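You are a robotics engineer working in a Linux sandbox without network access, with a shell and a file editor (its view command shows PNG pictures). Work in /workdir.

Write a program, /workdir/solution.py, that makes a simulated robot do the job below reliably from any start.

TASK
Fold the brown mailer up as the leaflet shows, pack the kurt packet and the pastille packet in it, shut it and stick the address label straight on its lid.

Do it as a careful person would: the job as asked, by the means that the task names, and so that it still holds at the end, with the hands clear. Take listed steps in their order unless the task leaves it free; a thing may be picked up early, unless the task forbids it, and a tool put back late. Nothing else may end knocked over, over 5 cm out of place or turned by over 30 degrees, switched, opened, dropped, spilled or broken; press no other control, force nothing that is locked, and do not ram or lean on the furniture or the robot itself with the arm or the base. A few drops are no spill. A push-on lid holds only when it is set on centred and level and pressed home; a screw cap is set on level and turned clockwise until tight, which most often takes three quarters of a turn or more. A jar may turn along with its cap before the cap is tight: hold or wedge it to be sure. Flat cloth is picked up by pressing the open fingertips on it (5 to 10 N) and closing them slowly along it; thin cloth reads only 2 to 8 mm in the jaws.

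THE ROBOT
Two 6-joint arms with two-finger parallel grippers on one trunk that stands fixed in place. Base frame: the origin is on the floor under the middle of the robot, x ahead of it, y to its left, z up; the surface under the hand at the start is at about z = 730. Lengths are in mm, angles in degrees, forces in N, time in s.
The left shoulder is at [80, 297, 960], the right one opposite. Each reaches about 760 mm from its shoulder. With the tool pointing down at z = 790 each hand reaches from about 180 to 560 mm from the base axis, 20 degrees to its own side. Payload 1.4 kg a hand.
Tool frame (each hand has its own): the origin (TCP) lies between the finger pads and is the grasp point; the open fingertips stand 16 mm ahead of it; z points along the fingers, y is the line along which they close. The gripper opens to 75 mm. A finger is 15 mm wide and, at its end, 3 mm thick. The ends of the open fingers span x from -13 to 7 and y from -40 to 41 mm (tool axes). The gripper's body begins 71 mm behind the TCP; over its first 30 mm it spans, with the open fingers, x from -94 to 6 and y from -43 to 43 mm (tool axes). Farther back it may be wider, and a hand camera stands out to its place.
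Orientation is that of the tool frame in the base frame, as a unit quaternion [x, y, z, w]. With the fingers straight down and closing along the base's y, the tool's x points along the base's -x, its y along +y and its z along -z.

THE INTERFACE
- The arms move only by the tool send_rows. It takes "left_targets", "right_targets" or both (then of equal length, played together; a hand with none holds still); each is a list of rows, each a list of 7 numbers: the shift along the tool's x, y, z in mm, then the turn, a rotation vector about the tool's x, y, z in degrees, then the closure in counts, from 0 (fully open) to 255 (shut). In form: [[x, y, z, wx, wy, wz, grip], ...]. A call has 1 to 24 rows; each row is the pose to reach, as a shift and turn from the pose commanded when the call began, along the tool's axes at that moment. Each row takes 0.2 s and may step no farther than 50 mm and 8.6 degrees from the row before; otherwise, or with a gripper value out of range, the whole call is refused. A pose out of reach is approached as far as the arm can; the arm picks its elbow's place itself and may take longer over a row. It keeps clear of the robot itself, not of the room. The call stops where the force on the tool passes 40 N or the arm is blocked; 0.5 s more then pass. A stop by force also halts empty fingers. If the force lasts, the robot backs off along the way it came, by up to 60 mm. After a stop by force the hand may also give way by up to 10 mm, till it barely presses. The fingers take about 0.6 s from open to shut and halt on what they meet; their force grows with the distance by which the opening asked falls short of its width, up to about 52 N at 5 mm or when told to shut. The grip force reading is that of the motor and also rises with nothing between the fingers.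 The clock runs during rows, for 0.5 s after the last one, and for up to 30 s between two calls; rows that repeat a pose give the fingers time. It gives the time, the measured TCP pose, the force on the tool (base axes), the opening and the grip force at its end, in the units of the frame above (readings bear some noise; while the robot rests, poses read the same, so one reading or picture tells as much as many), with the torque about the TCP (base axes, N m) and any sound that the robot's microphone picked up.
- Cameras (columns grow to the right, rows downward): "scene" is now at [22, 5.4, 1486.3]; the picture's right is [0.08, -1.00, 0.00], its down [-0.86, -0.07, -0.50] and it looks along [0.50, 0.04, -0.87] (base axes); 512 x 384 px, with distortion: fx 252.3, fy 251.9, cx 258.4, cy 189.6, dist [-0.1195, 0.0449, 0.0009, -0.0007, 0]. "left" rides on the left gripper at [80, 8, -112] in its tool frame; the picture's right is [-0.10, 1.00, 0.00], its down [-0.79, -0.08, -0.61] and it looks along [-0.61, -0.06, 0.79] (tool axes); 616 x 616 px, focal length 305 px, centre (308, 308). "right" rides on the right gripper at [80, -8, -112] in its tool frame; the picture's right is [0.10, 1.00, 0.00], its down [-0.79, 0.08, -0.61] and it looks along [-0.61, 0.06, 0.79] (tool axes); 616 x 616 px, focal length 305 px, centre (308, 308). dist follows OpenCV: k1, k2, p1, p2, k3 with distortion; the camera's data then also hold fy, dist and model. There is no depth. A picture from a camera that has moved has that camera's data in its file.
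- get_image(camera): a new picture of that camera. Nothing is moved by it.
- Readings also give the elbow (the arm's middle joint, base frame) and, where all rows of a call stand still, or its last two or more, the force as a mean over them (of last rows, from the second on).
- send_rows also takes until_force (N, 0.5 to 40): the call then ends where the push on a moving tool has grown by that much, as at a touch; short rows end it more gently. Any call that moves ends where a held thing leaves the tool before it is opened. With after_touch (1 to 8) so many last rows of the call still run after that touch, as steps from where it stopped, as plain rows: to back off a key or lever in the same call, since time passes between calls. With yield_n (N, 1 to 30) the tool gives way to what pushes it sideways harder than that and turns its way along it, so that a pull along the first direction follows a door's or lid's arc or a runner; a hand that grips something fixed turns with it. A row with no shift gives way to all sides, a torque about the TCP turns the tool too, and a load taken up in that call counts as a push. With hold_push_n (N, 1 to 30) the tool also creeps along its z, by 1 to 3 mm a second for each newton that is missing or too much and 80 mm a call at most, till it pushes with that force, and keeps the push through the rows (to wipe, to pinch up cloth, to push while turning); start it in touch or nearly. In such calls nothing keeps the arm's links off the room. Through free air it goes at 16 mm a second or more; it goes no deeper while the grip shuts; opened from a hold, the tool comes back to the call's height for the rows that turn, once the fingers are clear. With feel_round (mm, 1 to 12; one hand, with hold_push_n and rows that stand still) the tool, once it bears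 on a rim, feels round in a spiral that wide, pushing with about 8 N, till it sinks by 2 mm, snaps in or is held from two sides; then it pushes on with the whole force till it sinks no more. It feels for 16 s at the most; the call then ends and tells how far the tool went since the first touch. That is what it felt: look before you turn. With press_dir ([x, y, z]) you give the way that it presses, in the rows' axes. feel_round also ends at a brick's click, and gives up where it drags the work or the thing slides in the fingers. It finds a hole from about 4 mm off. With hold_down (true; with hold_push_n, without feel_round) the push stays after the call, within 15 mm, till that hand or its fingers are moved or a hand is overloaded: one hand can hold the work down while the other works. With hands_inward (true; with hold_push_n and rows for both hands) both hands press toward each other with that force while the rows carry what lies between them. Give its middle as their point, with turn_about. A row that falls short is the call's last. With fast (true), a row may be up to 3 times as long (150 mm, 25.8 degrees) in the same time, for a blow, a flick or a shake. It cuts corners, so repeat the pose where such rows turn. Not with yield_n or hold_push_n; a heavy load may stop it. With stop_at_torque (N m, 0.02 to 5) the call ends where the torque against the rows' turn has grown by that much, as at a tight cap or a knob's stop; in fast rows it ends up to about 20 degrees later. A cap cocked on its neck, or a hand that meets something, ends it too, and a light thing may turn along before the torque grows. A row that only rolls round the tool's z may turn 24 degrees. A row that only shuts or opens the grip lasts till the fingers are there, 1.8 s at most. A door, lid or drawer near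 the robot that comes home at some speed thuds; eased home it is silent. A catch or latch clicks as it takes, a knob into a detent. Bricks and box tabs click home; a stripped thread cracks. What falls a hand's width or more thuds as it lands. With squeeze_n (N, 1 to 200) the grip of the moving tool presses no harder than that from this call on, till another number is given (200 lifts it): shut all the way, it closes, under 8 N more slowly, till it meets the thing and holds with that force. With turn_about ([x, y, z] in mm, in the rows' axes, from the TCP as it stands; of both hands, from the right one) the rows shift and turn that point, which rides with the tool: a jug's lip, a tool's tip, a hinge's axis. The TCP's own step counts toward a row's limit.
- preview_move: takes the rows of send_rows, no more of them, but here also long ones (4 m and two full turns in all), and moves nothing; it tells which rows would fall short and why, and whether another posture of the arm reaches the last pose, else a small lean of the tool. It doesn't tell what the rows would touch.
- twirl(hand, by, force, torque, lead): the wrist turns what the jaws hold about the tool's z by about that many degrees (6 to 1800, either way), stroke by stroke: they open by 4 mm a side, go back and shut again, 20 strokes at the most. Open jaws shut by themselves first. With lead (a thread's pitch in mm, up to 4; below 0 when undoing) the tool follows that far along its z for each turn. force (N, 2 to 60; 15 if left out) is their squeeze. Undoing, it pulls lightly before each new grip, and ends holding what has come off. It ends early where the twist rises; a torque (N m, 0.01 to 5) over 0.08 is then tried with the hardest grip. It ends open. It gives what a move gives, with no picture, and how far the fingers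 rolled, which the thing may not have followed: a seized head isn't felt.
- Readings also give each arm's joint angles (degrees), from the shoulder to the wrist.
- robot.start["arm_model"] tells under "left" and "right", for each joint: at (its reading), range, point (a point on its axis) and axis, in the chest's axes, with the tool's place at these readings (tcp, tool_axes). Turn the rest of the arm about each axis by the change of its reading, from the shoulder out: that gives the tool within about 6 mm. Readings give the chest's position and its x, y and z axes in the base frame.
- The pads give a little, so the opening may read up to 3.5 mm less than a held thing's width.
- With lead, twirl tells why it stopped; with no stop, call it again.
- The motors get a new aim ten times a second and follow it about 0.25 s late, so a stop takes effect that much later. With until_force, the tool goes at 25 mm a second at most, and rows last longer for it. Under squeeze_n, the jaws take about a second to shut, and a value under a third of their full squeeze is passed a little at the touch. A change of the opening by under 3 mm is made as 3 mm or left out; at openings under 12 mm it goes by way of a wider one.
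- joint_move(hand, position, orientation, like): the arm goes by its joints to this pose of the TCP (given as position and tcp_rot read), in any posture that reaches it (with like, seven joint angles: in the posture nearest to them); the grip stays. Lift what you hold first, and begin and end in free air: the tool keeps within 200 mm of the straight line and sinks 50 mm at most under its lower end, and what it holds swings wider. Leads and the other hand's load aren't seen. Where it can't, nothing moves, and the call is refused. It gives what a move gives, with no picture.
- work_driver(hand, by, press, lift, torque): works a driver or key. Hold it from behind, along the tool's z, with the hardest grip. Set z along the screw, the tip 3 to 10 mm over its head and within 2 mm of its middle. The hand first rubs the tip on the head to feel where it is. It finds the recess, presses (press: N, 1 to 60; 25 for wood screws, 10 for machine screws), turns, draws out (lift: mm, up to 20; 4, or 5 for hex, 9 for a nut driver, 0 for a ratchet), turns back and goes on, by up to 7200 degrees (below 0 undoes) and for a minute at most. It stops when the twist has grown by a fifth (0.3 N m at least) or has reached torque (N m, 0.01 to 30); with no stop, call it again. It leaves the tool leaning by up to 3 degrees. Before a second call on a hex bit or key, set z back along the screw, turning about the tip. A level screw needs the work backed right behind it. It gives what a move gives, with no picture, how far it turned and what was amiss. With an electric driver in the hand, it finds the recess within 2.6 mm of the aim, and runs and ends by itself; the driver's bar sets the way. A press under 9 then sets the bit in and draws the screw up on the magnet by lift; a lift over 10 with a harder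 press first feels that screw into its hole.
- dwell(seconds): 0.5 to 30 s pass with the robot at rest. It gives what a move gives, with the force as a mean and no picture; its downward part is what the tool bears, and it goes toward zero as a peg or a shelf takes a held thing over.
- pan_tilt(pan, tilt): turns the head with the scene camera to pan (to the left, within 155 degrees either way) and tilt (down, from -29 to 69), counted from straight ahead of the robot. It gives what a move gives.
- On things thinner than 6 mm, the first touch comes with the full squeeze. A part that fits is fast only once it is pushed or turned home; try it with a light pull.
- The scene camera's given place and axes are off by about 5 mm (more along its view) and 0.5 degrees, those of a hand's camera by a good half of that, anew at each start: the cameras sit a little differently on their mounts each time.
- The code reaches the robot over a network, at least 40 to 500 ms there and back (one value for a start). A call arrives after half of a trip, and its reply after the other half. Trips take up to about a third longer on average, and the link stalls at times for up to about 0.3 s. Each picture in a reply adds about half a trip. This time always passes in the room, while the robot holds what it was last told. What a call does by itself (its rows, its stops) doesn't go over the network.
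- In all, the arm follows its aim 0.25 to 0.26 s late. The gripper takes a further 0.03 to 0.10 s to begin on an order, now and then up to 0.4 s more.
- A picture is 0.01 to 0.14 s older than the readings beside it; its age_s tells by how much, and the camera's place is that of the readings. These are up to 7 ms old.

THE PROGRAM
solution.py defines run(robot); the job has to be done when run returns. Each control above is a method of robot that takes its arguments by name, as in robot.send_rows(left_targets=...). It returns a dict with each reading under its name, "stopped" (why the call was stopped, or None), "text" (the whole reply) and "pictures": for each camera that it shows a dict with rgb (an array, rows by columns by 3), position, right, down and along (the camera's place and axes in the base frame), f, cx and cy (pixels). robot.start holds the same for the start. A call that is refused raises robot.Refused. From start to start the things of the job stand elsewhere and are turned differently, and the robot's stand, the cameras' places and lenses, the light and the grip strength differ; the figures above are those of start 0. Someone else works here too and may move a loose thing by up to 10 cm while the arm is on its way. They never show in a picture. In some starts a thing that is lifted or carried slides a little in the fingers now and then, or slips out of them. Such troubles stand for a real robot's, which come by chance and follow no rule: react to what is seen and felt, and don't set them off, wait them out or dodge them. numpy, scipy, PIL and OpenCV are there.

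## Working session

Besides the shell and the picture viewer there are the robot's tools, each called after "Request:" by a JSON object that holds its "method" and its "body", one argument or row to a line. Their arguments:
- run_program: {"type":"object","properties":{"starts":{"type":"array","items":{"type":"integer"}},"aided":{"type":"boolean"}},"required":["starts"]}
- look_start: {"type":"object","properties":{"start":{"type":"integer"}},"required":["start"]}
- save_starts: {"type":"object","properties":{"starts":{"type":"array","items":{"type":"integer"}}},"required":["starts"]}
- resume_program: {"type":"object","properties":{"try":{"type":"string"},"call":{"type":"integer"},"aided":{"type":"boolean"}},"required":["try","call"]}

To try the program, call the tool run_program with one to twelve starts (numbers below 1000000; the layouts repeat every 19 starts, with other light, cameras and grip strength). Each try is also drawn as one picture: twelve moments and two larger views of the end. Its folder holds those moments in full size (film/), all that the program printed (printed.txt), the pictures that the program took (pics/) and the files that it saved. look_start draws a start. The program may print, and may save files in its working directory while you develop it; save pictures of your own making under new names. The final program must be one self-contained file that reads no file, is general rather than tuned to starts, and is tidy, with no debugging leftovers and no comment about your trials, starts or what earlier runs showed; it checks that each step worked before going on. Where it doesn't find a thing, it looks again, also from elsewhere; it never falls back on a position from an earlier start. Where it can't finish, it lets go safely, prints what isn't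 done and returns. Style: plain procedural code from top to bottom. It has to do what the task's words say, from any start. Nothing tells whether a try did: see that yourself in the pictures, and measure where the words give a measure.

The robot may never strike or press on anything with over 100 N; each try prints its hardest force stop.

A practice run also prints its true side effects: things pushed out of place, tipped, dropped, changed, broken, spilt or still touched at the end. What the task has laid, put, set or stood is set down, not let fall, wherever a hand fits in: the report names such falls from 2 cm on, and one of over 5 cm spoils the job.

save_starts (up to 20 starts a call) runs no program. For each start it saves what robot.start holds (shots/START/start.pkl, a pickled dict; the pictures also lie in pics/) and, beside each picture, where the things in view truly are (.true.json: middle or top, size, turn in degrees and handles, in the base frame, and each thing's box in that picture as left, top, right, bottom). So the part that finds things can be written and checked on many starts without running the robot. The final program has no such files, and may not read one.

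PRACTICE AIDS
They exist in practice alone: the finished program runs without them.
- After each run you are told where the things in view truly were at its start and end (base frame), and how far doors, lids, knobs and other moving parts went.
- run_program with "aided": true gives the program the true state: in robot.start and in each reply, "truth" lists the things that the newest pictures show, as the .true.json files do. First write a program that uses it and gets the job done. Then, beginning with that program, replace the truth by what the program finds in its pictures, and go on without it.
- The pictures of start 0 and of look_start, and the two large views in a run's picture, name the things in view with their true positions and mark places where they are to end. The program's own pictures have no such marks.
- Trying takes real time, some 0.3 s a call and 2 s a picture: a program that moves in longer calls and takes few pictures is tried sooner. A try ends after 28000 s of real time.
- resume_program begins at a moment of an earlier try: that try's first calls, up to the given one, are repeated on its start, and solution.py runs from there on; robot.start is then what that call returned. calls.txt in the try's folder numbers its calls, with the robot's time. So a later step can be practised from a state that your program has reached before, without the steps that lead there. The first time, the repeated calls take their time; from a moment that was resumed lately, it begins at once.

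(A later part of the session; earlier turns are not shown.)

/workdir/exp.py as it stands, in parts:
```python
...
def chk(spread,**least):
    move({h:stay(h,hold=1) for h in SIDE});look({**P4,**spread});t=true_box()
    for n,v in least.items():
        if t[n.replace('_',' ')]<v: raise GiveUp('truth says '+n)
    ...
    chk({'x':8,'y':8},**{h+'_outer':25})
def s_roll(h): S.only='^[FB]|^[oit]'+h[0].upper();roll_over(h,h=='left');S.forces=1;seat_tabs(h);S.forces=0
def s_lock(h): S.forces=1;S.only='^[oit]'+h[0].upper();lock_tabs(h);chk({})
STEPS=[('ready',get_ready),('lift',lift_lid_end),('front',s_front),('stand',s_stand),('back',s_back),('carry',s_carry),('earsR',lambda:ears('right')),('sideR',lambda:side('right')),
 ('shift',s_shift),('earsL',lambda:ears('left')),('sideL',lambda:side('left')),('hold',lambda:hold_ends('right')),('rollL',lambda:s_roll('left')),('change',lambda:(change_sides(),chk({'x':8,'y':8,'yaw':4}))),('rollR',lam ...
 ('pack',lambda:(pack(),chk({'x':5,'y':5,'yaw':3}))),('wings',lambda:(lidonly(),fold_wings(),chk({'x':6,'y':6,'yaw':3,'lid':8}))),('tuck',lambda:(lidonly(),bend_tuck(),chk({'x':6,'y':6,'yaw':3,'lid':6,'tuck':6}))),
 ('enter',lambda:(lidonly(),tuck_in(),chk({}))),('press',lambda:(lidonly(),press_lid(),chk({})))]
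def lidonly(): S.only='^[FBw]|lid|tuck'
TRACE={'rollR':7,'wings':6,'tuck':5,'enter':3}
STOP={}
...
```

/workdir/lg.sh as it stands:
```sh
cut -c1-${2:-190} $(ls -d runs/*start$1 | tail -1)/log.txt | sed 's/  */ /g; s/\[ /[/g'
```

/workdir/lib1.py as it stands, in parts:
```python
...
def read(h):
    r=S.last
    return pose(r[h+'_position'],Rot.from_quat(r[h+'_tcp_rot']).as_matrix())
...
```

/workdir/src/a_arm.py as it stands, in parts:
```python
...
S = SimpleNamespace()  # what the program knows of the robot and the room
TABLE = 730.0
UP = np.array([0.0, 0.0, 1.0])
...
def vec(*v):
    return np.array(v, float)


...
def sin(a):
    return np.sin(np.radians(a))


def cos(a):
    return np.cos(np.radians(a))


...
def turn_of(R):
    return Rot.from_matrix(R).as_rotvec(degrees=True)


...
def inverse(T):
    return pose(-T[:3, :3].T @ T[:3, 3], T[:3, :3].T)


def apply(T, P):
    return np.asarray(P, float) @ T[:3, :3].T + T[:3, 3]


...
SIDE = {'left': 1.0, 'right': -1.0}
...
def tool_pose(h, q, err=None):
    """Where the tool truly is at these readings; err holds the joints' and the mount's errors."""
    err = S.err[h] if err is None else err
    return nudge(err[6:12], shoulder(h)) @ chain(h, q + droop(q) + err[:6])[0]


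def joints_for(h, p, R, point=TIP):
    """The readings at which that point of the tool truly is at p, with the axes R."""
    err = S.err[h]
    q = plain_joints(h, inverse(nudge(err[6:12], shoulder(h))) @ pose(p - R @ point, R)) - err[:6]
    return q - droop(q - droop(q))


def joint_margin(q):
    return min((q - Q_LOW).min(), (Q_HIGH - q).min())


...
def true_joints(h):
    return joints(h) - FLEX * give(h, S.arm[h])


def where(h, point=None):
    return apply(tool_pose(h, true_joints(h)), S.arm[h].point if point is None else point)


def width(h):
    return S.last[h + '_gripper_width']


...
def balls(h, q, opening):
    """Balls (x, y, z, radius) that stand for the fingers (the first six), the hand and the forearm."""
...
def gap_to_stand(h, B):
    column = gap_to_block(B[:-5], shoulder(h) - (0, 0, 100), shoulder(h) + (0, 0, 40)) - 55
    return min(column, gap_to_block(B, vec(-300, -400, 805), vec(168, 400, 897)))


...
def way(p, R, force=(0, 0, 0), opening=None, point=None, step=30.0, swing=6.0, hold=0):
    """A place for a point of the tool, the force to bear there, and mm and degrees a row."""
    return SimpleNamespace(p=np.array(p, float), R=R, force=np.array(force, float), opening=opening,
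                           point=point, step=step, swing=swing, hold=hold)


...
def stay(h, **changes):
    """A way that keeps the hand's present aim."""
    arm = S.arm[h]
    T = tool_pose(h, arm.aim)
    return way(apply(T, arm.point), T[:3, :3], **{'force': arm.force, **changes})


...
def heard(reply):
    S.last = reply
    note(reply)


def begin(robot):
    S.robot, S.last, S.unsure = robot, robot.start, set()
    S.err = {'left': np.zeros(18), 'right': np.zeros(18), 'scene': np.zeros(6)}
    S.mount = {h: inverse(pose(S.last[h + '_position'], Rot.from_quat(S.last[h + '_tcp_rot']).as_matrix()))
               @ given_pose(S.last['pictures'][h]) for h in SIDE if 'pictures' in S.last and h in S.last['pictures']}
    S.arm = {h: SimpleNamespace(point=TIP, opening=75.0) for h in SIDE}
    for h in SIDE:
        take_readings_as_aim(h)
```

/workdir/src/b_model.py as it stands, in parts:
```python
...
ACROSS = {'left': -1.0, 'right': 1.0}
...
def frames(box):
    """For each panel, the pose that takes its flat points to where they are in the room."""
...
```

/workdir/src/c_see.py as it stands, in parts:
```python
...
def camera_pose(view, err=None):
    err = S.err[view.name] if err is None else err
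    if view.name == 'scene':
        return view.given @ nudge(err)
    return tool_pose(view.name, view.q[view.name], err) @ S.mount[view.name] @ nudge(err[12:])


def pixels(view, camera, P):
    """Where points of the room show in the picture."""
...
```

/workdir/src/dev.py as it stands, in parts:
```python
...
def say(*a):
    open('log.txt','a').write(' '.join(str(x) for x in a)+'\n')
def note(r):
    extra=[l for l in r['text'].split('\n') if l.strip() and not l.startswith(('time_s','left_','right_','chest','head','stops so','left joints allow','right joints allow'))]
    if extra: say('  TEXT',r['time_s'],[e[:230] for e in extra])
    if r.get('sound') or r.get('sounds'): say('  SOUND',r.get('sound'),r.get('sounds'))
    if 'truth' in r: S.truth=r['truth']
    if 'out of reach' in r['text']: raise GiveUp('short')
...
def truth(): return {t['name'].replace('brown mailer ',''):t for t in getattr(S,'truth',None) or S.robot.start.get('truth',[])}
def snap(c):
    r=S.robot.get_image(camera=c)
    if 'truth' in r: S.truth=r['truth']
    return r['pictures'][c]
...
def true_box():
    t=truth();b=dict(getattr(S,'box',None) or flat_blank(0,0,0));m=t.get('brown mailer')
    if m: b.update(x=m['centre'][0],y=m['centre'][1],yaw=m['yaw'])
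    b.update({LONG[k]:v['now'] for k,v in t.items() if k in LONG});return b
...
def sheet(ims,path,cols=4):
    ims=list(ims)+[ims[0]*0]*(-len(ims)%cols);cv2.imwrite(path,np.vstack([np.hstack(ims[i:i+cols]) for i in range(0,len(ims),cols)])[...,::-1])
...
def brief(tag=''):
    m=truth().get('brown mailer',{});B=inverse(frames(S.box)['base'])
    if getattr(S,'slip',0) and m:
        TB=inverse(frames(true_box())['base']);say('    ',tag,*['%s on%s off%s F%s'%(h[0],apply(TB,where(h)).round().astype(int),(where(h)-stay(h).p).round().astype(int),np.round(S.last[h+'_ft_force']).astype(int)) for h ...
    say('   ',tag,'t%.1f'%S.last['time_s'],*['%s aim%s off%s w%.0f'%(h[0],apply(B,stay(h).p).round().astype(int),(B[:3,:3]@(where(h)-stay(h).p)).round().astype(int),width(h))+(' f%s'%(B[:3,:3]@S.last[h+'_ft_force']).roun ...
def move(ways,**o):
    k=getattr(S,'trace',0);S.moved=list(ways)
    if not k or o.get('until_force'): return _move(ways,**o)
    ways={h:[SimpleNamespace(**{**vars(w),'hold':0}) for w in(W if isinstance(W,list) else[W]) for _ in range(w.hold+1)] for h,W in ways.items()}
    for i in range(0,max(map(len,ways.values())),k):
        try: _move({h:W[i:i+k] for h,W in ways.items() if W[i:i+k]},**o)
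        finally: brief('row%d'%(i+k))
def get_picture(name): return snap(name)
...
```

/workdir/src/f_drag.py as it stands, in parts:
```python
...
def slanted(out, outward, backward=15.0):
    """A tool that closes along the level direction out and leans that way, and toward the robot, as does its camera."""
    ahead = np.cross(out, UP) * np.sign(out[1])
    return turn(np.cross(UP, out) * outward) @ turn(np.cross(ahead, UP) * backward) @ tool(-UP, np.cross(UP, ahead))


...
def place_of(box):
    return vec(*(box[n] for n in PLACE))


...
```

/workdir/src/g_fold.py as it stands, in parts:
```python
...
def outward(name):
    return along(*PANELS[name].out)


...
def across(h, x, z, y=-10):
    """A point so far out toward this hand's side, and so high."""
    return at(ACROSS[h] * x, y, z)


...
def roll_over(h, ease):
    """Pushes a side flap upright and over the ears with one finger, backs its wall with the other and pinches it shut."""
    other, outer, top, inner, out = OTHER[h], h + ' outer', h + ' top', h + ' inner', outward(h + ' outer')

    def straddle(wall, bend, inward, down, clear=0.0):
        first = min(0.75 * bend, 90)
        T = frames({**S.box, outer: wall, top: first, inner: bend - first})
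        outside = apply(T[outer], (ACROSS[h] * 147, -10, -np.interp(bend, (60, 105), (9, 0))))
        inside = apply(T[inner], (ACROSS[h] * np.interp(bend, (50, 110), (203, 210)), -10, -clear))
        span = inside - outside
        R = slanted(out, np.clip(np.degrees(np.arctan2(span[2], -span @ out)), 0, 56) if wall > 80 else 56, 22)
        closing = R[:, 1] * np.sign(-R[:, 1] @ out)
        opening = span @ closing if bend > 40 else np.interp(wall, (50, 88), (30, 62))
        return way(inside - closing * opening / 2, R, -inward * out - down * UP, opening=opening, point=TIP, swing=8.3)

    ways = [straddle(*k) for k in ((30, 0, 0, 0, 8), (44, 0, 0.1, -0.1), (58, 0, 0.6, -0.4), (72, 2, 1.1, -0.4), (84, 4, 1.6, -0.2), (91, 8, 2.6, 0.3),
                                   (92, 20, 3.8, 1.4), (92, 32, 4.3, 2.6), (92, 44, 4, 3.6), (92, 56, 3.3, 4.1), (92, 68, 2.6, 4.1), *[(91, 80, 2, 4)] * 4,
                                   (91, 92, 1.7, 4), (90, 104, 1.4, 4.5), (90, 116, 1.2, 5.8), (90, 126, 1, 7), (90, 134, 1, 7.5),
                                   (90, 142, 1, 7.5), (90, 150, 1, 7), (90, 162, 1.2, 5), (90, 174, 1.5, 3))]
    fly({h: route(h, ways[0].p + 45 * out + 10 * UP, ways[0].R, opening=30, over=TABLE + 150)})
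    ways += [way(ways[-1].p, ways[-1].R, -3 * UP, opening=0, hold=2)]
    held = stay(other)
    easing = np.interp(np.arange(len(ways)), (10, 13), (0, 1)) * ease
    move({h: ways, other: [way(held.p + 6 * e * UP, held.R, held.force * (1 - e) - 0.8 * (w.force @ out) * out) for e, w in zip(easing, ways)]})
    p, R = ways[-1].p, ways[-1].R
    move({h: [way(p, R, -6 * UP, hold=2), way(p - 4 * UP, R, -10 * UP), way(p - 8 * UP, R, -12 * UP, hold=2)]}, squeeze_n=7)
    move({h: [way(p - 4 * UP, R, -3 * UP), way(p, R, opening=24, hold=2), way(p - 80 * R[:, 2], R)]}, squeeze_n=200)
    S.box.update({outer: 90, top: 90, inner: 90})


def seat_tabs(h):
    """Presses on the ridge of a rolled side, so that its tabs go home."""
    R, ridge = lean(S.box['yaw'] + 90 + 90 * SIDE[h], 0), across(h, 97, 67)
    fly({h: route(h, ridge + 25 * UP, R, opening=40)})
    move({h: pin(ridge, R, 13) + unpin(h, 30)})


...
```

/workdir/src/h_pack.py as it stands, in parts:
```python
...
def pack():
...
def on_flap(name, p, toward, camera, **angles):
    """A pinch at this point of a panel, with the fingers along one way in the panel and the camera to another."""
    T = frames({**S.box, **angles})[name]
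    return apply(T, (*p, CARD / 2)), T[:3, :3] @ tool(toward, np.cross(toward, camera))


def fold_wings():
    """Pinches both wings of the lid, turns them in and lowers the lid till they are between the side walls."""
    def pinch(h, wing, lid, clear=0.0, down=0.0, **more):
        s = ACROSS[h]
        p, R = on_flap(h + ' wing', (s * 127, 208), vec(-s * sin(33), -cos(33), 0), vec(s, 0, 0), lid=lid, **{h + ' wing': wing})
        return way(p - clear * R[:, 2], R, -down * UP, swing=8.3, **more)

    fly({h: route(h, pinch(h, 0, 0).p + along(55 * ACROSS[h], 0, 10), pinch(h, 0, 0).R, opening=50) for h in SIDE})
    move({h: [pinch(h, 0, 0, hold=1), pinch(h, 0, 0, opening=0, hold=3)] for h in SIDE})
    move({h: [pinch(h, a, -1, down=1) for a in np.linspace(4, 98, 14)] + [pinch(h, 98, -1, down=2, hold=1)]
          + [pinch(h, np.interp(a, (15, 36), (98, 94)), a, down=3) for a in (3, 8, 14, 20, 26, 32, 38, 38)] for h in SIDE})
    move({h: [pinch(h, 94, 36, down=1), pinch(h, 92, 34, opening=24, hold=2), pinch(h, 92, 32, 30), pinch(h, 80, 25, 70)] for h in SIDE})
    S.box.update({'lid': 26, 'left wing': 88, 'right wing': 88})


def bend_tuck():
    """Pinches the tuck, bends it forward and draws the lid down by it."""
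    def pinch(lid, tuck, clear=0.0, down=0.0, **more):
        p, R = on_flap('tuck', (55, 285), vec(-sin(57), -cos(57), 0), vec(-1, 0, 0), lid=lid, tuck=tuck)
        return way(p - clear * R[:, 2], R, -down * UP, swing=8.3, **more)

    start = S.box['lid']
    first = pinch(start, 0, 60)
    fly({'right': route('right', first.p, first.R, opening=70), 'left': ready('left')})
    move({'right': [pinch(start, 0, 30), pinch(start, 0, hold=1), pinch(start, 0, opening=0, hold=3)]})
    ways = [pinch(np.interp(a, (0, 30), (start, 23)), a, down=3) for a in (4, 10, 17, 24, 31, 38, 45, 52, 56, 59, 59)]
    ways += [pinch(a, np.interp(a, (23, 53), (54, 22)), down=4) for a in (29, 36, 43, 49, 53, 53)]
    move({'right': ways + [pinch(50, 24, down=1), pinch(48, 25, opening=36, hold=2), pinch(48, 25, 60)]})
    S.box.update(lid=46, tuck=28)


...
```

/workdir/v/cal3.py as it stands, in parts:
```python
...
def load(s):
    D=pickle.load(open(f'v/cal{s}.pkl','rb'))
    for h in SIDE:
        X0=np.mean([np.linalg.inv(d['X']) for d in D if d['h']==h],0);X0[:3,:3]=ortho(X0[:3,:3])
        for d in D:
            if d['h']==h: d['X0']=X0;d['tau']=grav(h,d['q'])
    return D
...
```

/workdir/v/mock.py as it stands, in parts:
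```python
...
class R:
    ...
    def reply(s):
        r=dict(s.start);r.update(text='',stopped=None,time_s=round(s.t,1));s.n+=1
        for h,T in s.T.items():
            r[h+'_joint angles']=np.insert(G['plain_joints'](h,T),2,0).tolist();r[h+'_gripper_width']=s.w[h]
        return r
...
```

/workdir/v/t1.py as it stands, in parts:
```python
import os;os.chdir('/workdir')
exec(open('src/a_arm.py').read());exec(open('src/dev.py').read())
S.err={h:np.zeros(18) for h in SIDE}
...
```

```bash
cd /workdir; sh lg.sh 56 200 | sed 's/aim//g; s/ row[0-9]*//' | grep -avE "shares|places|stroke|park" | cut -c1-220
```

```text
RESTORED /workdir/ck/56_271.4.pkl 271.4
 TEXT 284.9 ['heard: click, click']
CHECKPOINT rollL 292.2
 {beR91, oR33, feR86, tL87, iL93, oL90, feL90, B90, beL90}
 LOOK 14 t306 share 0.66 x 431±0.3(432) y 44±0.5(43) yaw -91±0.2(-90)
CHECKPOINT change 305.7
 {tL86, feL90, iL95, oL90, beL90, F88, B90, lid-1}
 t311.1 r [100 -10 78] off[-4 -4 2] w62 box [1 0 2] 1 iR13 oR90 tR20
 t313.6 r [79 -10 63] off[-2 -3 -2] w56 box [1 0 2] 1 iR10 oR90 tR80
 t316.7 r [82 -10 32] off[2 -7 -13] w35 box [1 -1 1] 1 F88 iR54 oR90 tR99
 t318.5 r [93 -10 23] off[4 -7 -5] w8 box [-1 -1 1] 1 F87 iR110 oR90 tR70
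 t320.6 r [93 -10 15] off[3 -7 3] w8 box [-1 -1 1] 1 F87 iR110 oR90 tR70
 t322.8 r [93 -40 97] off[-4 4 2] w24 box [-1 -1 2] 1 F87 iR109 oR90 tR69
 t327.5 r [97 -10 92] off[0 -1 -2] w39 f[-1 0 -4] box [-1 -1 2] 1 iR109 oR90 tR70
 t328.5 r [97 -10 122] off[-2 1 -2] w39 f[-1 0 -2] box [-1 -1 2] 1 F87 iR109 oR90 tR70
 t332.9 l [-95 -10 40] off[2 -1 1] w9 box [6 0 2] 0 B89 F87 tR69
 t334.9 l [-94 -38 110] off[2 3 2] w36 box [6 0 1] 0 F87 tR69
 t337.6 l [-200 -30 150] off[-3 0 0] w36 box [6 0 1] 0 iR109 oR90 tR69
 LOOK 15 t338 share 0.93 x 450±0.2(448) y 43±0.2(42) yaw -89±0.1(-90)
CHECKPOINT rollR 337.6
 {tR69, tL85, feR90, oR90, iR109, feL90, oL90, iL94, beR90}
 grip 54.7 [379.1 524. 735. ] 22.3
 put kurt packet None {'centre': [445.0, 68.0, 743.0], 'yaw': -90.0, 'tilt': 0}
 grip 47.5 [442. 414.3 735. ] 22.8
 put pastille packet None {'centre': [444.0, 7.0, 742.0], 'yaw': 90.0, 'tilt': 0}
 LOOK 16 t390 share 0.96 x 450±0.3(448) y 43±0.2(42) yaw -89±0.1(-90)
CHECKPOINT pack 389.7
 {tL85, tR70, feL90, oL90, iL94, feR90, oR90, iR109, lid-2}
 t396.0 l [-127 72 145] off[6 0 2] w2 box [2 -3 1] 1 lid-2
 t398.0 l [-118 47 147] off[4 0 2] w2 box [3 -5 2] 2 lid-3 wL36 wR40
 t399.8 l [-92 33 148] off[-1 1 2] w2 box [4 -6 1] 2 lid-3 wL80 wR84
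 t401.7 l [-81 21 142] off[-1 1 3] w2 box [4 -4 2] 2 lid4 tuck-6 wL96 wR101
 t403.5 l [-84 -12 108] off[0 10 20] w2 box [3 -3 2] 2 lid24 tuck-1 wL92 wR100
 t405.9 l [-101 -56 165] off[4 5 10] w24 box [4 -4 1] 3 lid6 wL51 wR55
 t406.9 l [-101 -56 165] off[4 4 9] w24 box [4 -4 1] 3 lid6 wL51 wR55
 LOOK 17 t407 share 0.59 x 450±0.4(446) y 43±0.2(39) yaw -87±0.2(-86) lid 12±0.2(6)
CHECKPOINT wings 406.9
 {wR55, wL51, iR75, tL85, tR43, feR86, feL90, lid6, iL94, oL90}
 t413.2 r [55 44 221] off[-3 -2 0] w2 box [4 -5 1] 1 lid6 tuck1 wL51 wR54
 t414.2 r [55 44 221] off[-3 -2 0] w2 box [4 -5 1] 1 lid6 tuck2 wL51 wR54
 t416.4 r [55 -1 203] off[-1 -8 4] w2 box [5 -7 2] 2 lid19 tuck30 wL50 wR54
 t418.2 r [55 -8 188] off[-1 -7 7] w2 box [6 -8 1] 3 lid18 tuck62 wL50 wR54
 t419.9 r [55 -54 161] off[6 21 30] w2 box [11 1 4] -3 F88 lid25 tuck55 wL49 wR51
 t421.7 r [55 -52 164] off[2 12 27] w36 box [12 -2 1] -5 F88 lid25 tuck37 wL47 wR46
 t422.9 r [105 -83 175] off[0 5 9] w36 box [57 -33 2] -6 B91 F88 lid24 tuck46 wL47 wR45
 t423.9 l [-200 -30 150] off[-1 1 0] w24 box [57 -34 2] -6 B91 F88 lid24 tuck46 wL47 wR44
 LOOK 18 t424 share 0.34 x 425±0.2(420) y 10±1.4(-15) yaw -93±0.2(-93) lid 30±0.1(24) tuck 33±0.4(46)
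CHECKPOINT tuck 423.9
 {tuck46, wR44, lid24, iR79, tR41, feR88, oR53, F88, beR88, wL47, B91}
 TEXT 427.7 ['left hand out of reach, approached as far as the arm can: 11 (row 11: the arm would meet the other arm; short by 10.0 mm and 0.0 degrees)']
GAVE UP short
```

View /workdir/runs/058_start56/film.png

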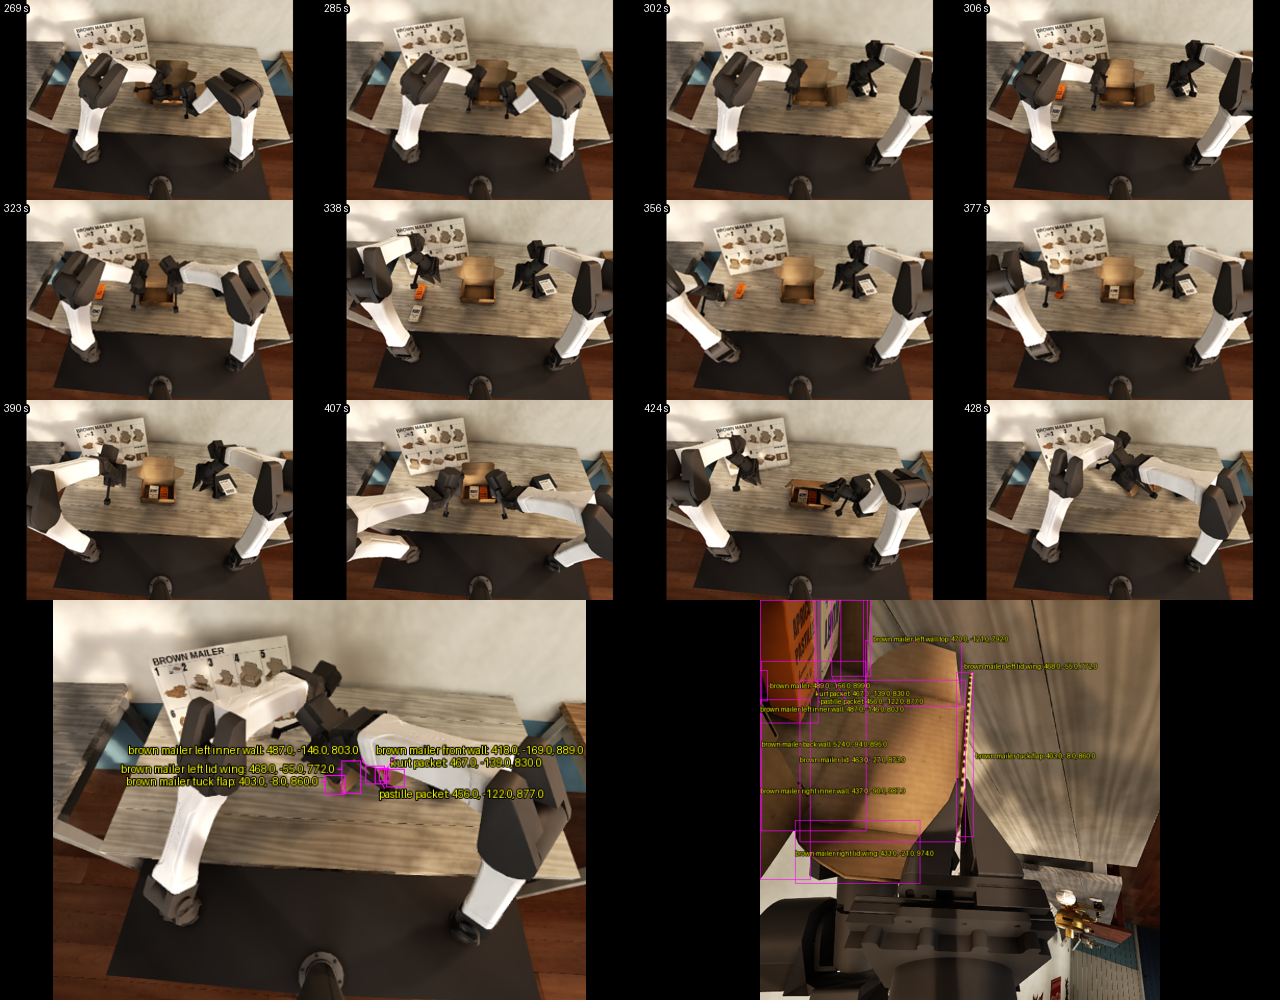

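```bash
cd /workdir; cat v/load.py; ls runs/054_start56 | head -40; ls runs/054_start56/pics | head -50; ls runs/058_start56 runs/058_start56/pics | head -70
```

```text
import os,glob,sys;os.chdir('/workdir')
for _f in sorted(glob.glob('src/[a-y]_*.py'))+['src/dev.py']: exec(compile(open(_f).read(),_f,'exec'))
say=print
calls.txt
film
film.png
log.txt
look01.jpg
look01.pkl
look02.jpg
look02.pkl
look03.jpg
look03.pkl
look04.jpg
look04.pkl
look05.jpg
look05.pkl
look06.jpg
look06.pkl
look07.jpg
look07.pkl
look08.jpg
look08.pkl
look09.jpg
look09.pkl
look10.jpg
look10.pkl
look11.jpg
look11.pkl
look12.jpg
look12.pkl
look13.jpg
look13.pkl
look14.jpg
look14.pkl
pics
printed.txt
solution.py
000_left.json
000_left.png
000_right.json
000_right.png
000_scene.json
000_scene.png
002_scene.json
002_scene.png
004_left.json
004_left.png
005_right.json
005_right.png
008_left.json
008_left.png
009_right.json
009_right.png
011_left.json
011_left.png
012_right.json
012_right.png
015_left.json
015_left.png
016_right.json
016_right.png
018_left.json
018_left.png
019_right.json
019_right.png
021_left.json
021_left.png
022_right.json
022_right.png
025_left.json
025_left.png
026_right.json
026_right.png
030_left.json
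030_left.png
033_scene.json
033_scene.png
035_left.json
035_left.png
041_left.json
041_left.png
046_scene.json
046_scene.png
047_left.json
047_left.png
048_right.json
048_right.png
runs/058_start56:
calls.txt
film
film.png
log.txt
look14.jpg
look14.pkl
look15.jpg
look15.pkl
look16.jpg
look16.pkl
look17.jpg
look17.pkl
look18.jpg
look18.pkl
pics
printed.txt
solution.py

runs/058_start56/pics:
208_scene.json
208_scene.png
209_left.json
209_left.png
210_right.json
210_right.png
227_scene.json
227_scene.png
228_left.json
228_left.png
229_right.json
229_right.png
231_left.json
231_left.png
235_left.json
235_left.png
243_left.json
243_left.png
246_left.json
246_left.png
254_left.json
254_left.png
257_scene.json
257_scene.png
258_left.json
258_left.png
259_right.json
259_right.png
268_scene.json
268_scene.png
269_left.json
269_left.png
270_right.json
270_right.png
280_scene.json
280_scene.png
281_left.json
281_left.png
282_right.json
282_right.png
```

```bash
cd /workdir; python3 - <<'E'
exec(open('v/load.py').read())
import pickle
ims=[]
for f,names in (('runs/054_start56/look01.pkl',('left','right')),('runs/058_start56/look15.pkl',('left','right'))):
    views,S.err,S.mount,box,t,spread=pickle.load(open(f,'rb'))
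    for v in views:
        if v.name not in names: continue
        cam=camera_pose(v);B=frames(t)['base']
        xs=np.arange(-115,115,.4);ys=np.arange(80,-80,-.4)
        X,Y=np.meshgrid(xs,ys);uv=pixels(v,cam,apply(B,np.stack([X,Y,0*X+3],-1))).astype(np.float32)
        im=cv2.remap(v.rgb,uv[...,0],uv[...,1],cv2.INTER_CUBIC)
        im=np.clip(255*(im/255.)**.7,0,255).astype(np.uint8)
        ims.append(im)
sheet(ims,'v/t.jpg',2)
E
```

```text
(no output)
```

View /workdir/v/t.jpg

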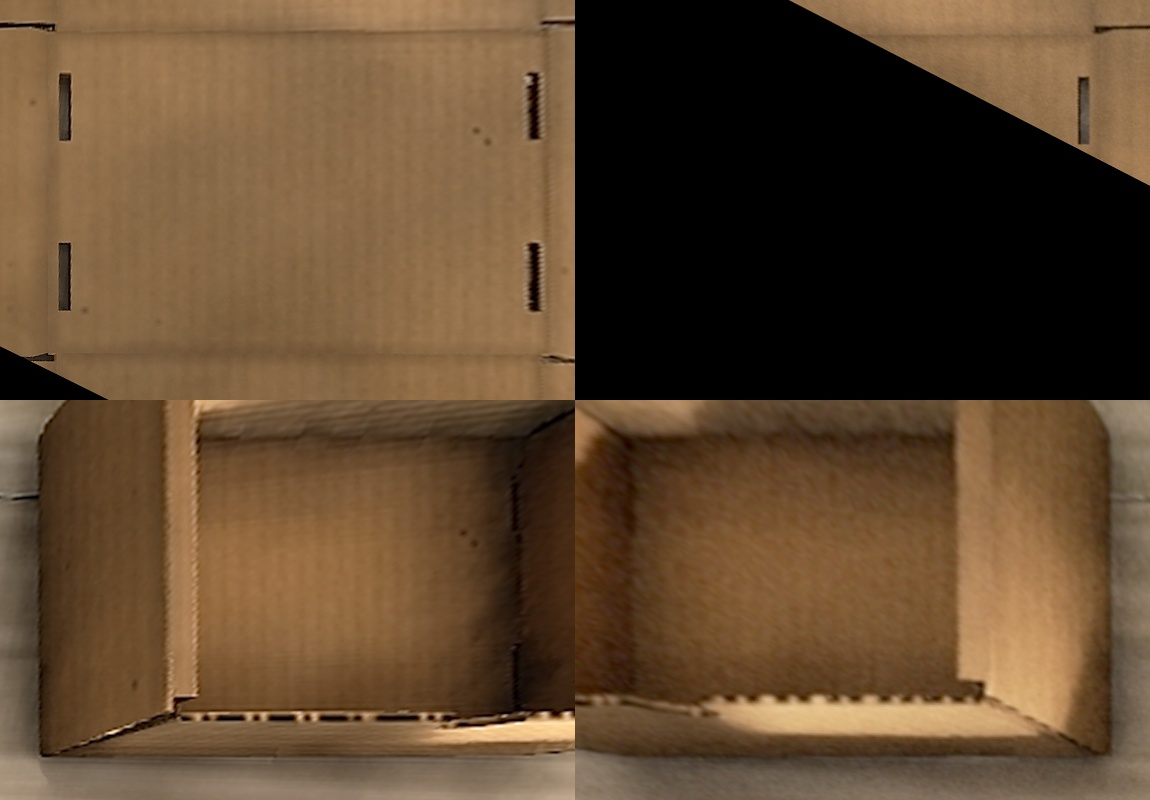

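```bash
cd /workdir; python3 - <<'E'
s=open('src/g_fold.py').read()
old=s[s.index("    p, R = ways[-1].p, ways[-1].R\n    move({h: [way(p, R, -6 * UP, hold=2)"):s.index("    S.box.update({outer: 90, top: 90, inner: 90})")]
new='''    fine(h,'pinched')
    clicked = drop_tabs(h)
'''
s=s.replace(old,new).replace("    S.box.update({outer: 90, top: 90, inner: 90})\n","    S.box.update({outer: 90, top: 90, inner: 90})\n    return clicked\n")
s=s.replace('''def seat_tabs(h):''','''def drop_tabs(h):
    """Cocks the pinch, so that the inner fingertip pushes the wall's foot out, and strokes it down; True if the tabs click."""
    out, before = outward(h + ' outer'), S.clicks

    def cocked(angle, opening, z, press):
        return way(across(h, 90 + opening / 2, z), slanted(out, -angle, 22), -press * UP, opening=opening)

    for angle in (13, 18, 23):
        for w in [cocked(angle / 2, 13, 25, 3), cocked(angle, 17, 25, 3), cocked(angle, 17, 23, 7), cocked(angle, 17, 18, 10), cocked(angle, 17, 14, 11)]:
            move({h: w});fine(h,'cocked %d'%angle)
        if S.clicks >= before + 2:
            break
    last = cocked(6, 28, 22, 0)
    move({h: [cocked(10, 17, 18, 4), cocked(6, 28, 22, 1), last, way(last.p - 80 * last.R[:, 2], last.R)]});fine(h,'let go')
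    return S.clicks >= before + 2


def seat_tabs(h):''')
open('src/g_fold.py','w').write(s)
s=open('src/a_arm.py').read()
s=s.replace("    S.last = reply\n    note(reply)","    S.last = reply\n    S.clicks += reply['text'].count('click')\n    note(reply)").replace("S.robot, S.last, S.unsure = robot, robot.start, set()","S.robot, S.last, S.unsure, S.clicks = robot, robot.start, set(), 0")
open('src/a_arm.py','w').write(s)
s=open('src/dev.py').read()
s+='''
def fine(h,tag):
    b=true_box();B=inverse(frames(b)['base']);tip=apply(B@frames(b)[h+' inner'],(ACROSS[h]*231.5,33,1.5));z=B[:3,:3]@tool_pose(h,true_joints(h))[:3,2]
    say('    ',tag,h[0],'t%.1f'%S.last['time_s'],'o%.1f t%.1f i%.1f F%.1f B%.1f'%tuple(b[n] for n in(h+' outer',h+' top',h+' inner','front','back')),'tab x%.1f z%.1f'%(abs(tip[0]),tip[2]),'tip',apply(B,where(h)).round().astype(int),'tilt %.0f'%np.degrees(np.arcsin(z[0]*ACROSS[h])),'w%.1f g%.0f'%(width(h),S.last[h+'_gripper_force']),'boxtilt',truth().get('brown mailer',{}).get('tilt'))
def both(tag):
    b=true_box();B=inverse(frames(b)['base'])
    say('    ',tag,'t%.1f'%S.last['time_s'],'B%.1f lid%.1f tuck%.1f wL%.1f wR%.1f'%tuple(b[n] for n in('back','lid','tuck','left wing','right wing')),'box',place_of(b),truth().get('brown mailer',{}).get('tilt'),*['%s%s off%s rot%s f%s'%(h[0],apply(B,where(h)).round().astype(int),(B[:3,:3]@(where(h)-stay(h).p)).round().astype(int),(B[:3,:3]@turn_of(tool_pose(h,true_joints(h))[:3,:3]@stay(h).R.T)).round().astype(int),(B[:3,:3]@S.last[h+'_ft_force']).round().astype(int)) for h in S.moved])
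'''
s=s.replace("finally: brief('row%d'%(i+k))","finally: both('') if getattr(S,'both',0) else brief('row%d'%(i+k))")
open('src/dev.py','w').write(s)
s=open('src/h_pack.py').read()
old=s[s.index("    move({h: [pinch(h, a, -1, down=1) for a"):s.index("def bend_tuck")]
new='''    move({h: [pinch(h, a, -1, down=1) for a in np.linspace(4, 98, 14)] + [pinch(h, 98, -1, down=2, hold=1)] for h in SIDE});S.trace=2
    move({h: [pinch(h, 98, a, down=3) for a in (3, 8, 13, 18, 23, 28, 33, 38, 38, 38)] for h in SIDE});[snap(c) for c in SIDE]
    move({h: [pinch(h, 96, a, down=3) for a in (43, 48, 52, 52)] for h in SIDE})
    move({h: [pinch(h, 94, 50, down=1), pinch(h, 92, 48, opening=24, hold=2), pinch(h, 92, 46, 30), pinch(h, 80, 35, 70)] for h in SIDE})
    S.box.update({'lid': 45, 'left wing': 88, 'right wing': 88})


'''
s=s.replace(old,new).replace("pinch(48, 25, opening=36, hold=2)","pinch(48, 25, opening=60, hold=2)")
open('src/h_pack.py','w').write(s)
s=open('exp.py').read()
s=s.replace("roll_over(h,h=='left');S.forces=1;seat_tabs(h);S.forces=0","roll_over(h,h=='left') or (seat_tabs(h),fine(h,'seated'))")
s=s.replace("('pack',lambda:(pack(),chk({'x':5,'y':5,'yaw':3}))),","('pack',lambda:0),").replace("chk({'x':6,'y':6,'yaw':3},right_inner=85)","chk({'x':6,'y':6,'yaw':3},right_inner=85,right_top=78)")
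s=s.replace("fold_wings(),chk({'x':6,'y':6,'yaw':3,'lid':8})","fold_wings(),chk({'x':6,'y':6,'yaw':3,'lid':8},left_wing=82,right_wing=82)").replace("def lidonly(): S.only=","def lidonly(): S.both=1;S.only=").replace("TRACE={'rollR':7,'wings':6,","TRACE={'wings':8,")
open('exp.py','w').write(s)
E
sh mk.sh; N=60 python3 v/mock.py 56 271.4 | uniq
```

```text
  GRAZE move t275 left -5 row 9 ball 6 left inner
GRAZE ---- done rollL 305.3
GRAZE ---- done change 318.5
  GRAZE move t321 right -3 row 9 ball 7 right inner
GRAZE ---- done rollR 360.9
GRAZE ---- done pack 360.9
beyond reach left [428.1 130.8 817.5] [ 42.2  42.5 153.  -92.1 133.6  14.1]
  GRAZE move t378 left -12 row 0 stand
  GRAZE move t378 right 1 row 1 stand
beyond reach left [428.1 130.8 817.5] [ 42.2  42.5 153.  -92.1 133.6  14.1]
  GRAZE move t379 left -8 row 0 stand
GRAZE ---- done wings 383.4
GRAZE ---- done tuck 398.9
GRAZE ---- done enter 415.4
GRAZE ---- done press 423.5
mock ok: 153 s, 90 calls, 20 pictures
```

```bash
cd /workdir; cat > v/lid2.py <<'E'
exec(open('v/load.py').read())
import pickle
vars(S).update(pickle.load(open('ck/56_389.7.pkl','rb')))
S.err={k:0*v for k,v in S.err.items()}
for bx in (448,470,490):
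  S.box.update(x=bx,y=30,yaw=-90,back=90,front=88,lid=0)
  print('box x',bx)
  for a,(x,y) in((33,(127,208)),(42,(129,185)),(45,(129,200))):
    out=[]
    for h in SIDE:
        s=ACROSS[h];best=None
        for lid in range(0,60):
            p,R=on_flap(h+' wing',(s*x,y),vec(-s*sin(a),-cos(a),0),vec(s,0,0),lid=lid,**{h+' wing':96})
            q=joints_for(h,p,R);B=balls(h,q,20)
            if joint_margin(q)>1 and gap_to_stand(h,B)>10 and (B[6:,2]-B[6:,3]).min()>TABLE+10: best=lid
            else: break
        p,R=on_flap(h+' wing',(s*x,y),vec(-s*sin(a),-cos(a),0),vec(s,0,0),lid=20,**{h+' wing':0})
        out.append((best,q.round().tolist(),round(gap_to_stand(h,B)),round(joint_margin(joints_for(h,p,R)))))
    print('  wings a',a,out)
  for b in (50,57,65,72):
    for lid in (10,16,46):
        best=None
        for t in range(0,130):
            p,R=on_flap('tuck',(55,285),vec(-sin(b),-cos(b),0),vec(-1,0,0),lid=lid,tuck=t)
            q=joints_for('right',p,R)
            if joint_margin(q)>1: best=t
            elif best is not None: break
        print('  tuck b',b,'lid',lid,best,q.round(),end=';')
    print()
E
python3 v/lid2.py
```

```text
box x 448
  wings a 33 [(45, [45.0, 35.0, 151.0, -80.0, 137.0, 16.0], 10, 42), (47, [53.0, 40.0, 140.0, -75.0, 145.0, 18.0], 8, 50)]
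  wings a 42 [(37, [43.0, 39.0, 147.0, -82.0, 136.0, 14.0], 16, 38), (37, [50.0, 41.0, 137.0, -71.0, 143.0, 18.0], 24, 48)]
  wings a 45 [(36, [44.0, 38.0, 150.0, -85.0, 138.0, 13.0], 8, 37), (38, [52.0, 42.0, 139.0, -81.0, 146.0, 13.0], 9, 47)]
  tuck b 50 lid 10 79 [ 18.  40. 137. -88.  58.  90.];  tuck b 50 lid 16 71 [ 19.  39. 140. -88.  59.  91.];  tuck b 50 lid 46 29 [ 22.  36. 152. -88.  62.  96.];
  tuck b 57 lid 10 81 [ 16.  43. 133. -87.  49.  89.];  tuck b 57 lid 16 73 [ 16.  41. 136. -88.  49.  90.];  tuck b 57 lid 46 30 [ 19.  39. 148. -88.  52.  95.];
  tuck b 65 lid 10 85 [ 14.  46. 126. -87.  39.  88.];  tuck b 65 lid 16 77 [ 14.  45. 130. -88.  39.  88.];  tuck b 65 lid 46 31 [ 17.  42. 142. -87.  41.  95.];
  tuck b 72 lid 10 91 [ 13.  49. 120. -87.  30.  85.];  tuck b 72 lid 16 82 [ 13.  48. 123. -87.  31.  86.];  tuck b 72 lid 46 33 [ 15.  45. 137. -87.  33.  95.];
box x 470
  wings a 33 [(48, [42.0, 41.0, 148.0, -88.0, 135.0, 13.0], 14, 41), (48, [50.0, 42.0, 137.0, -77.0, 142.0, 15.0], 22, 49)]
  wings a 42 [(37, [40.0, 40.0, 143.0, -80.0, 133.0, 13.0], 35, 38), (37, [48.0, 42.0, 133.0, -70.0, 141.0, 16.0], 43, 47)]
  wings a 45 [(38, [42.0, 42.0, 146.0, -89.0, 136.0, 10.0], 20, 37), (39, [50.0, 45.0, 135.0, -82.0, 144.0, 11.0], 25, 46)]
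  tuck b 50 lid 10 81 [ 17.  43. 132. -87.  57.  89.];  tuck b 50 lid 16 73 [ 18.  42. 135. -87.  58.  90.];  tuck b 50 lid 46 31 [ 21.  38. 147. -87.  60.  95.];
  tuck b 57 lid 10 84 [ 15.  46. 127. -87.  48.  88.];  tuck b 57 lid 16 76 [ 15.  45. 130. -88.  48.  89.];  tuck b 57 lid 46 33 [ 18.  42. 143. -88.  51.  94.];
  tuck b 65 lid 10 89 [ 13.  50. 120. -87.  38.  86.];  tuck b 65 lid 16 81 [ 13.  48. 123. -88.  38.  87.];  tuck b 65 lid 46 35 [ 16.  45. 137. -88.  41.  93.];
  tuck b 72 lid 10 96 [ 12.  53. 113. -87.  30.  83.];  tuck b 72 lid 16 87 [ 12.  52. 117. -88.  30.  84.];  tuck b 72 lid 46 38 [ 14.  48. 131. -87.  32.  92.];
box x 490
  wings a 33 [(48, [40.0, 42.0, 144.0, -85.0, 132.0, 12.0], 32, 41), (48, [47.0, 43.0, 134.0, -75.0, 140.0, 14.0], 39, 48)]
  wings a 42 [(37, [38.0, 41.0, 140.0, -78.0, 131.0, 13.0], 53, 37), (37, [45.0, 43.0, 130.0, -68.0, 138.0, 15.0], 60, 46)]
  wings a 45 [(39, [40.0, 44.0, 142.0, -90.0, 134.0, 9.0], 35, 36), (39, [47.0, 46.0, 132.0, -80.0, 141.0, 10.0], 42, 45)]
  tuck b 50 lid 10 84 [ 16.  47. 126. -88.  56.  88.];  tuck b 50 lid 16 76 [ 17.  45. 130. -88.  57.  89.];  tuck b 50 lid 46 34 [ 20.  41. 142. -88.  59.  93.];
  tuck b 57 lid 10 87 [ 14.  49. 121. -87.  47.  87.];  tuck b 57 lid 16 79 [ 15.  48. 124. -88.  47.  88.];  tuck b 57 lid 46 36 [ 17.  45. 138. -88.  50.  93.];
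  tuck b 65 lid 10 93 [ 12.  53. 113. -87.  37.  85.];  tuck b 65 lid 16 84 [ 13.  52. 117. -87.  38.  86.];  tuck b 65 lid 46 39 [ 15.  48. 132. -88.  40.  92.];
  tuck b 72 lid 10 101 [ 11.  57. 106. -88.  29.  81.];  tuck b 72 lid 16 91 [ 12.  55. 110. -87.  29.  83.];  tuck b 72 lid 46 43 [ 13.  51. 126. -88.  31.  90.];
```

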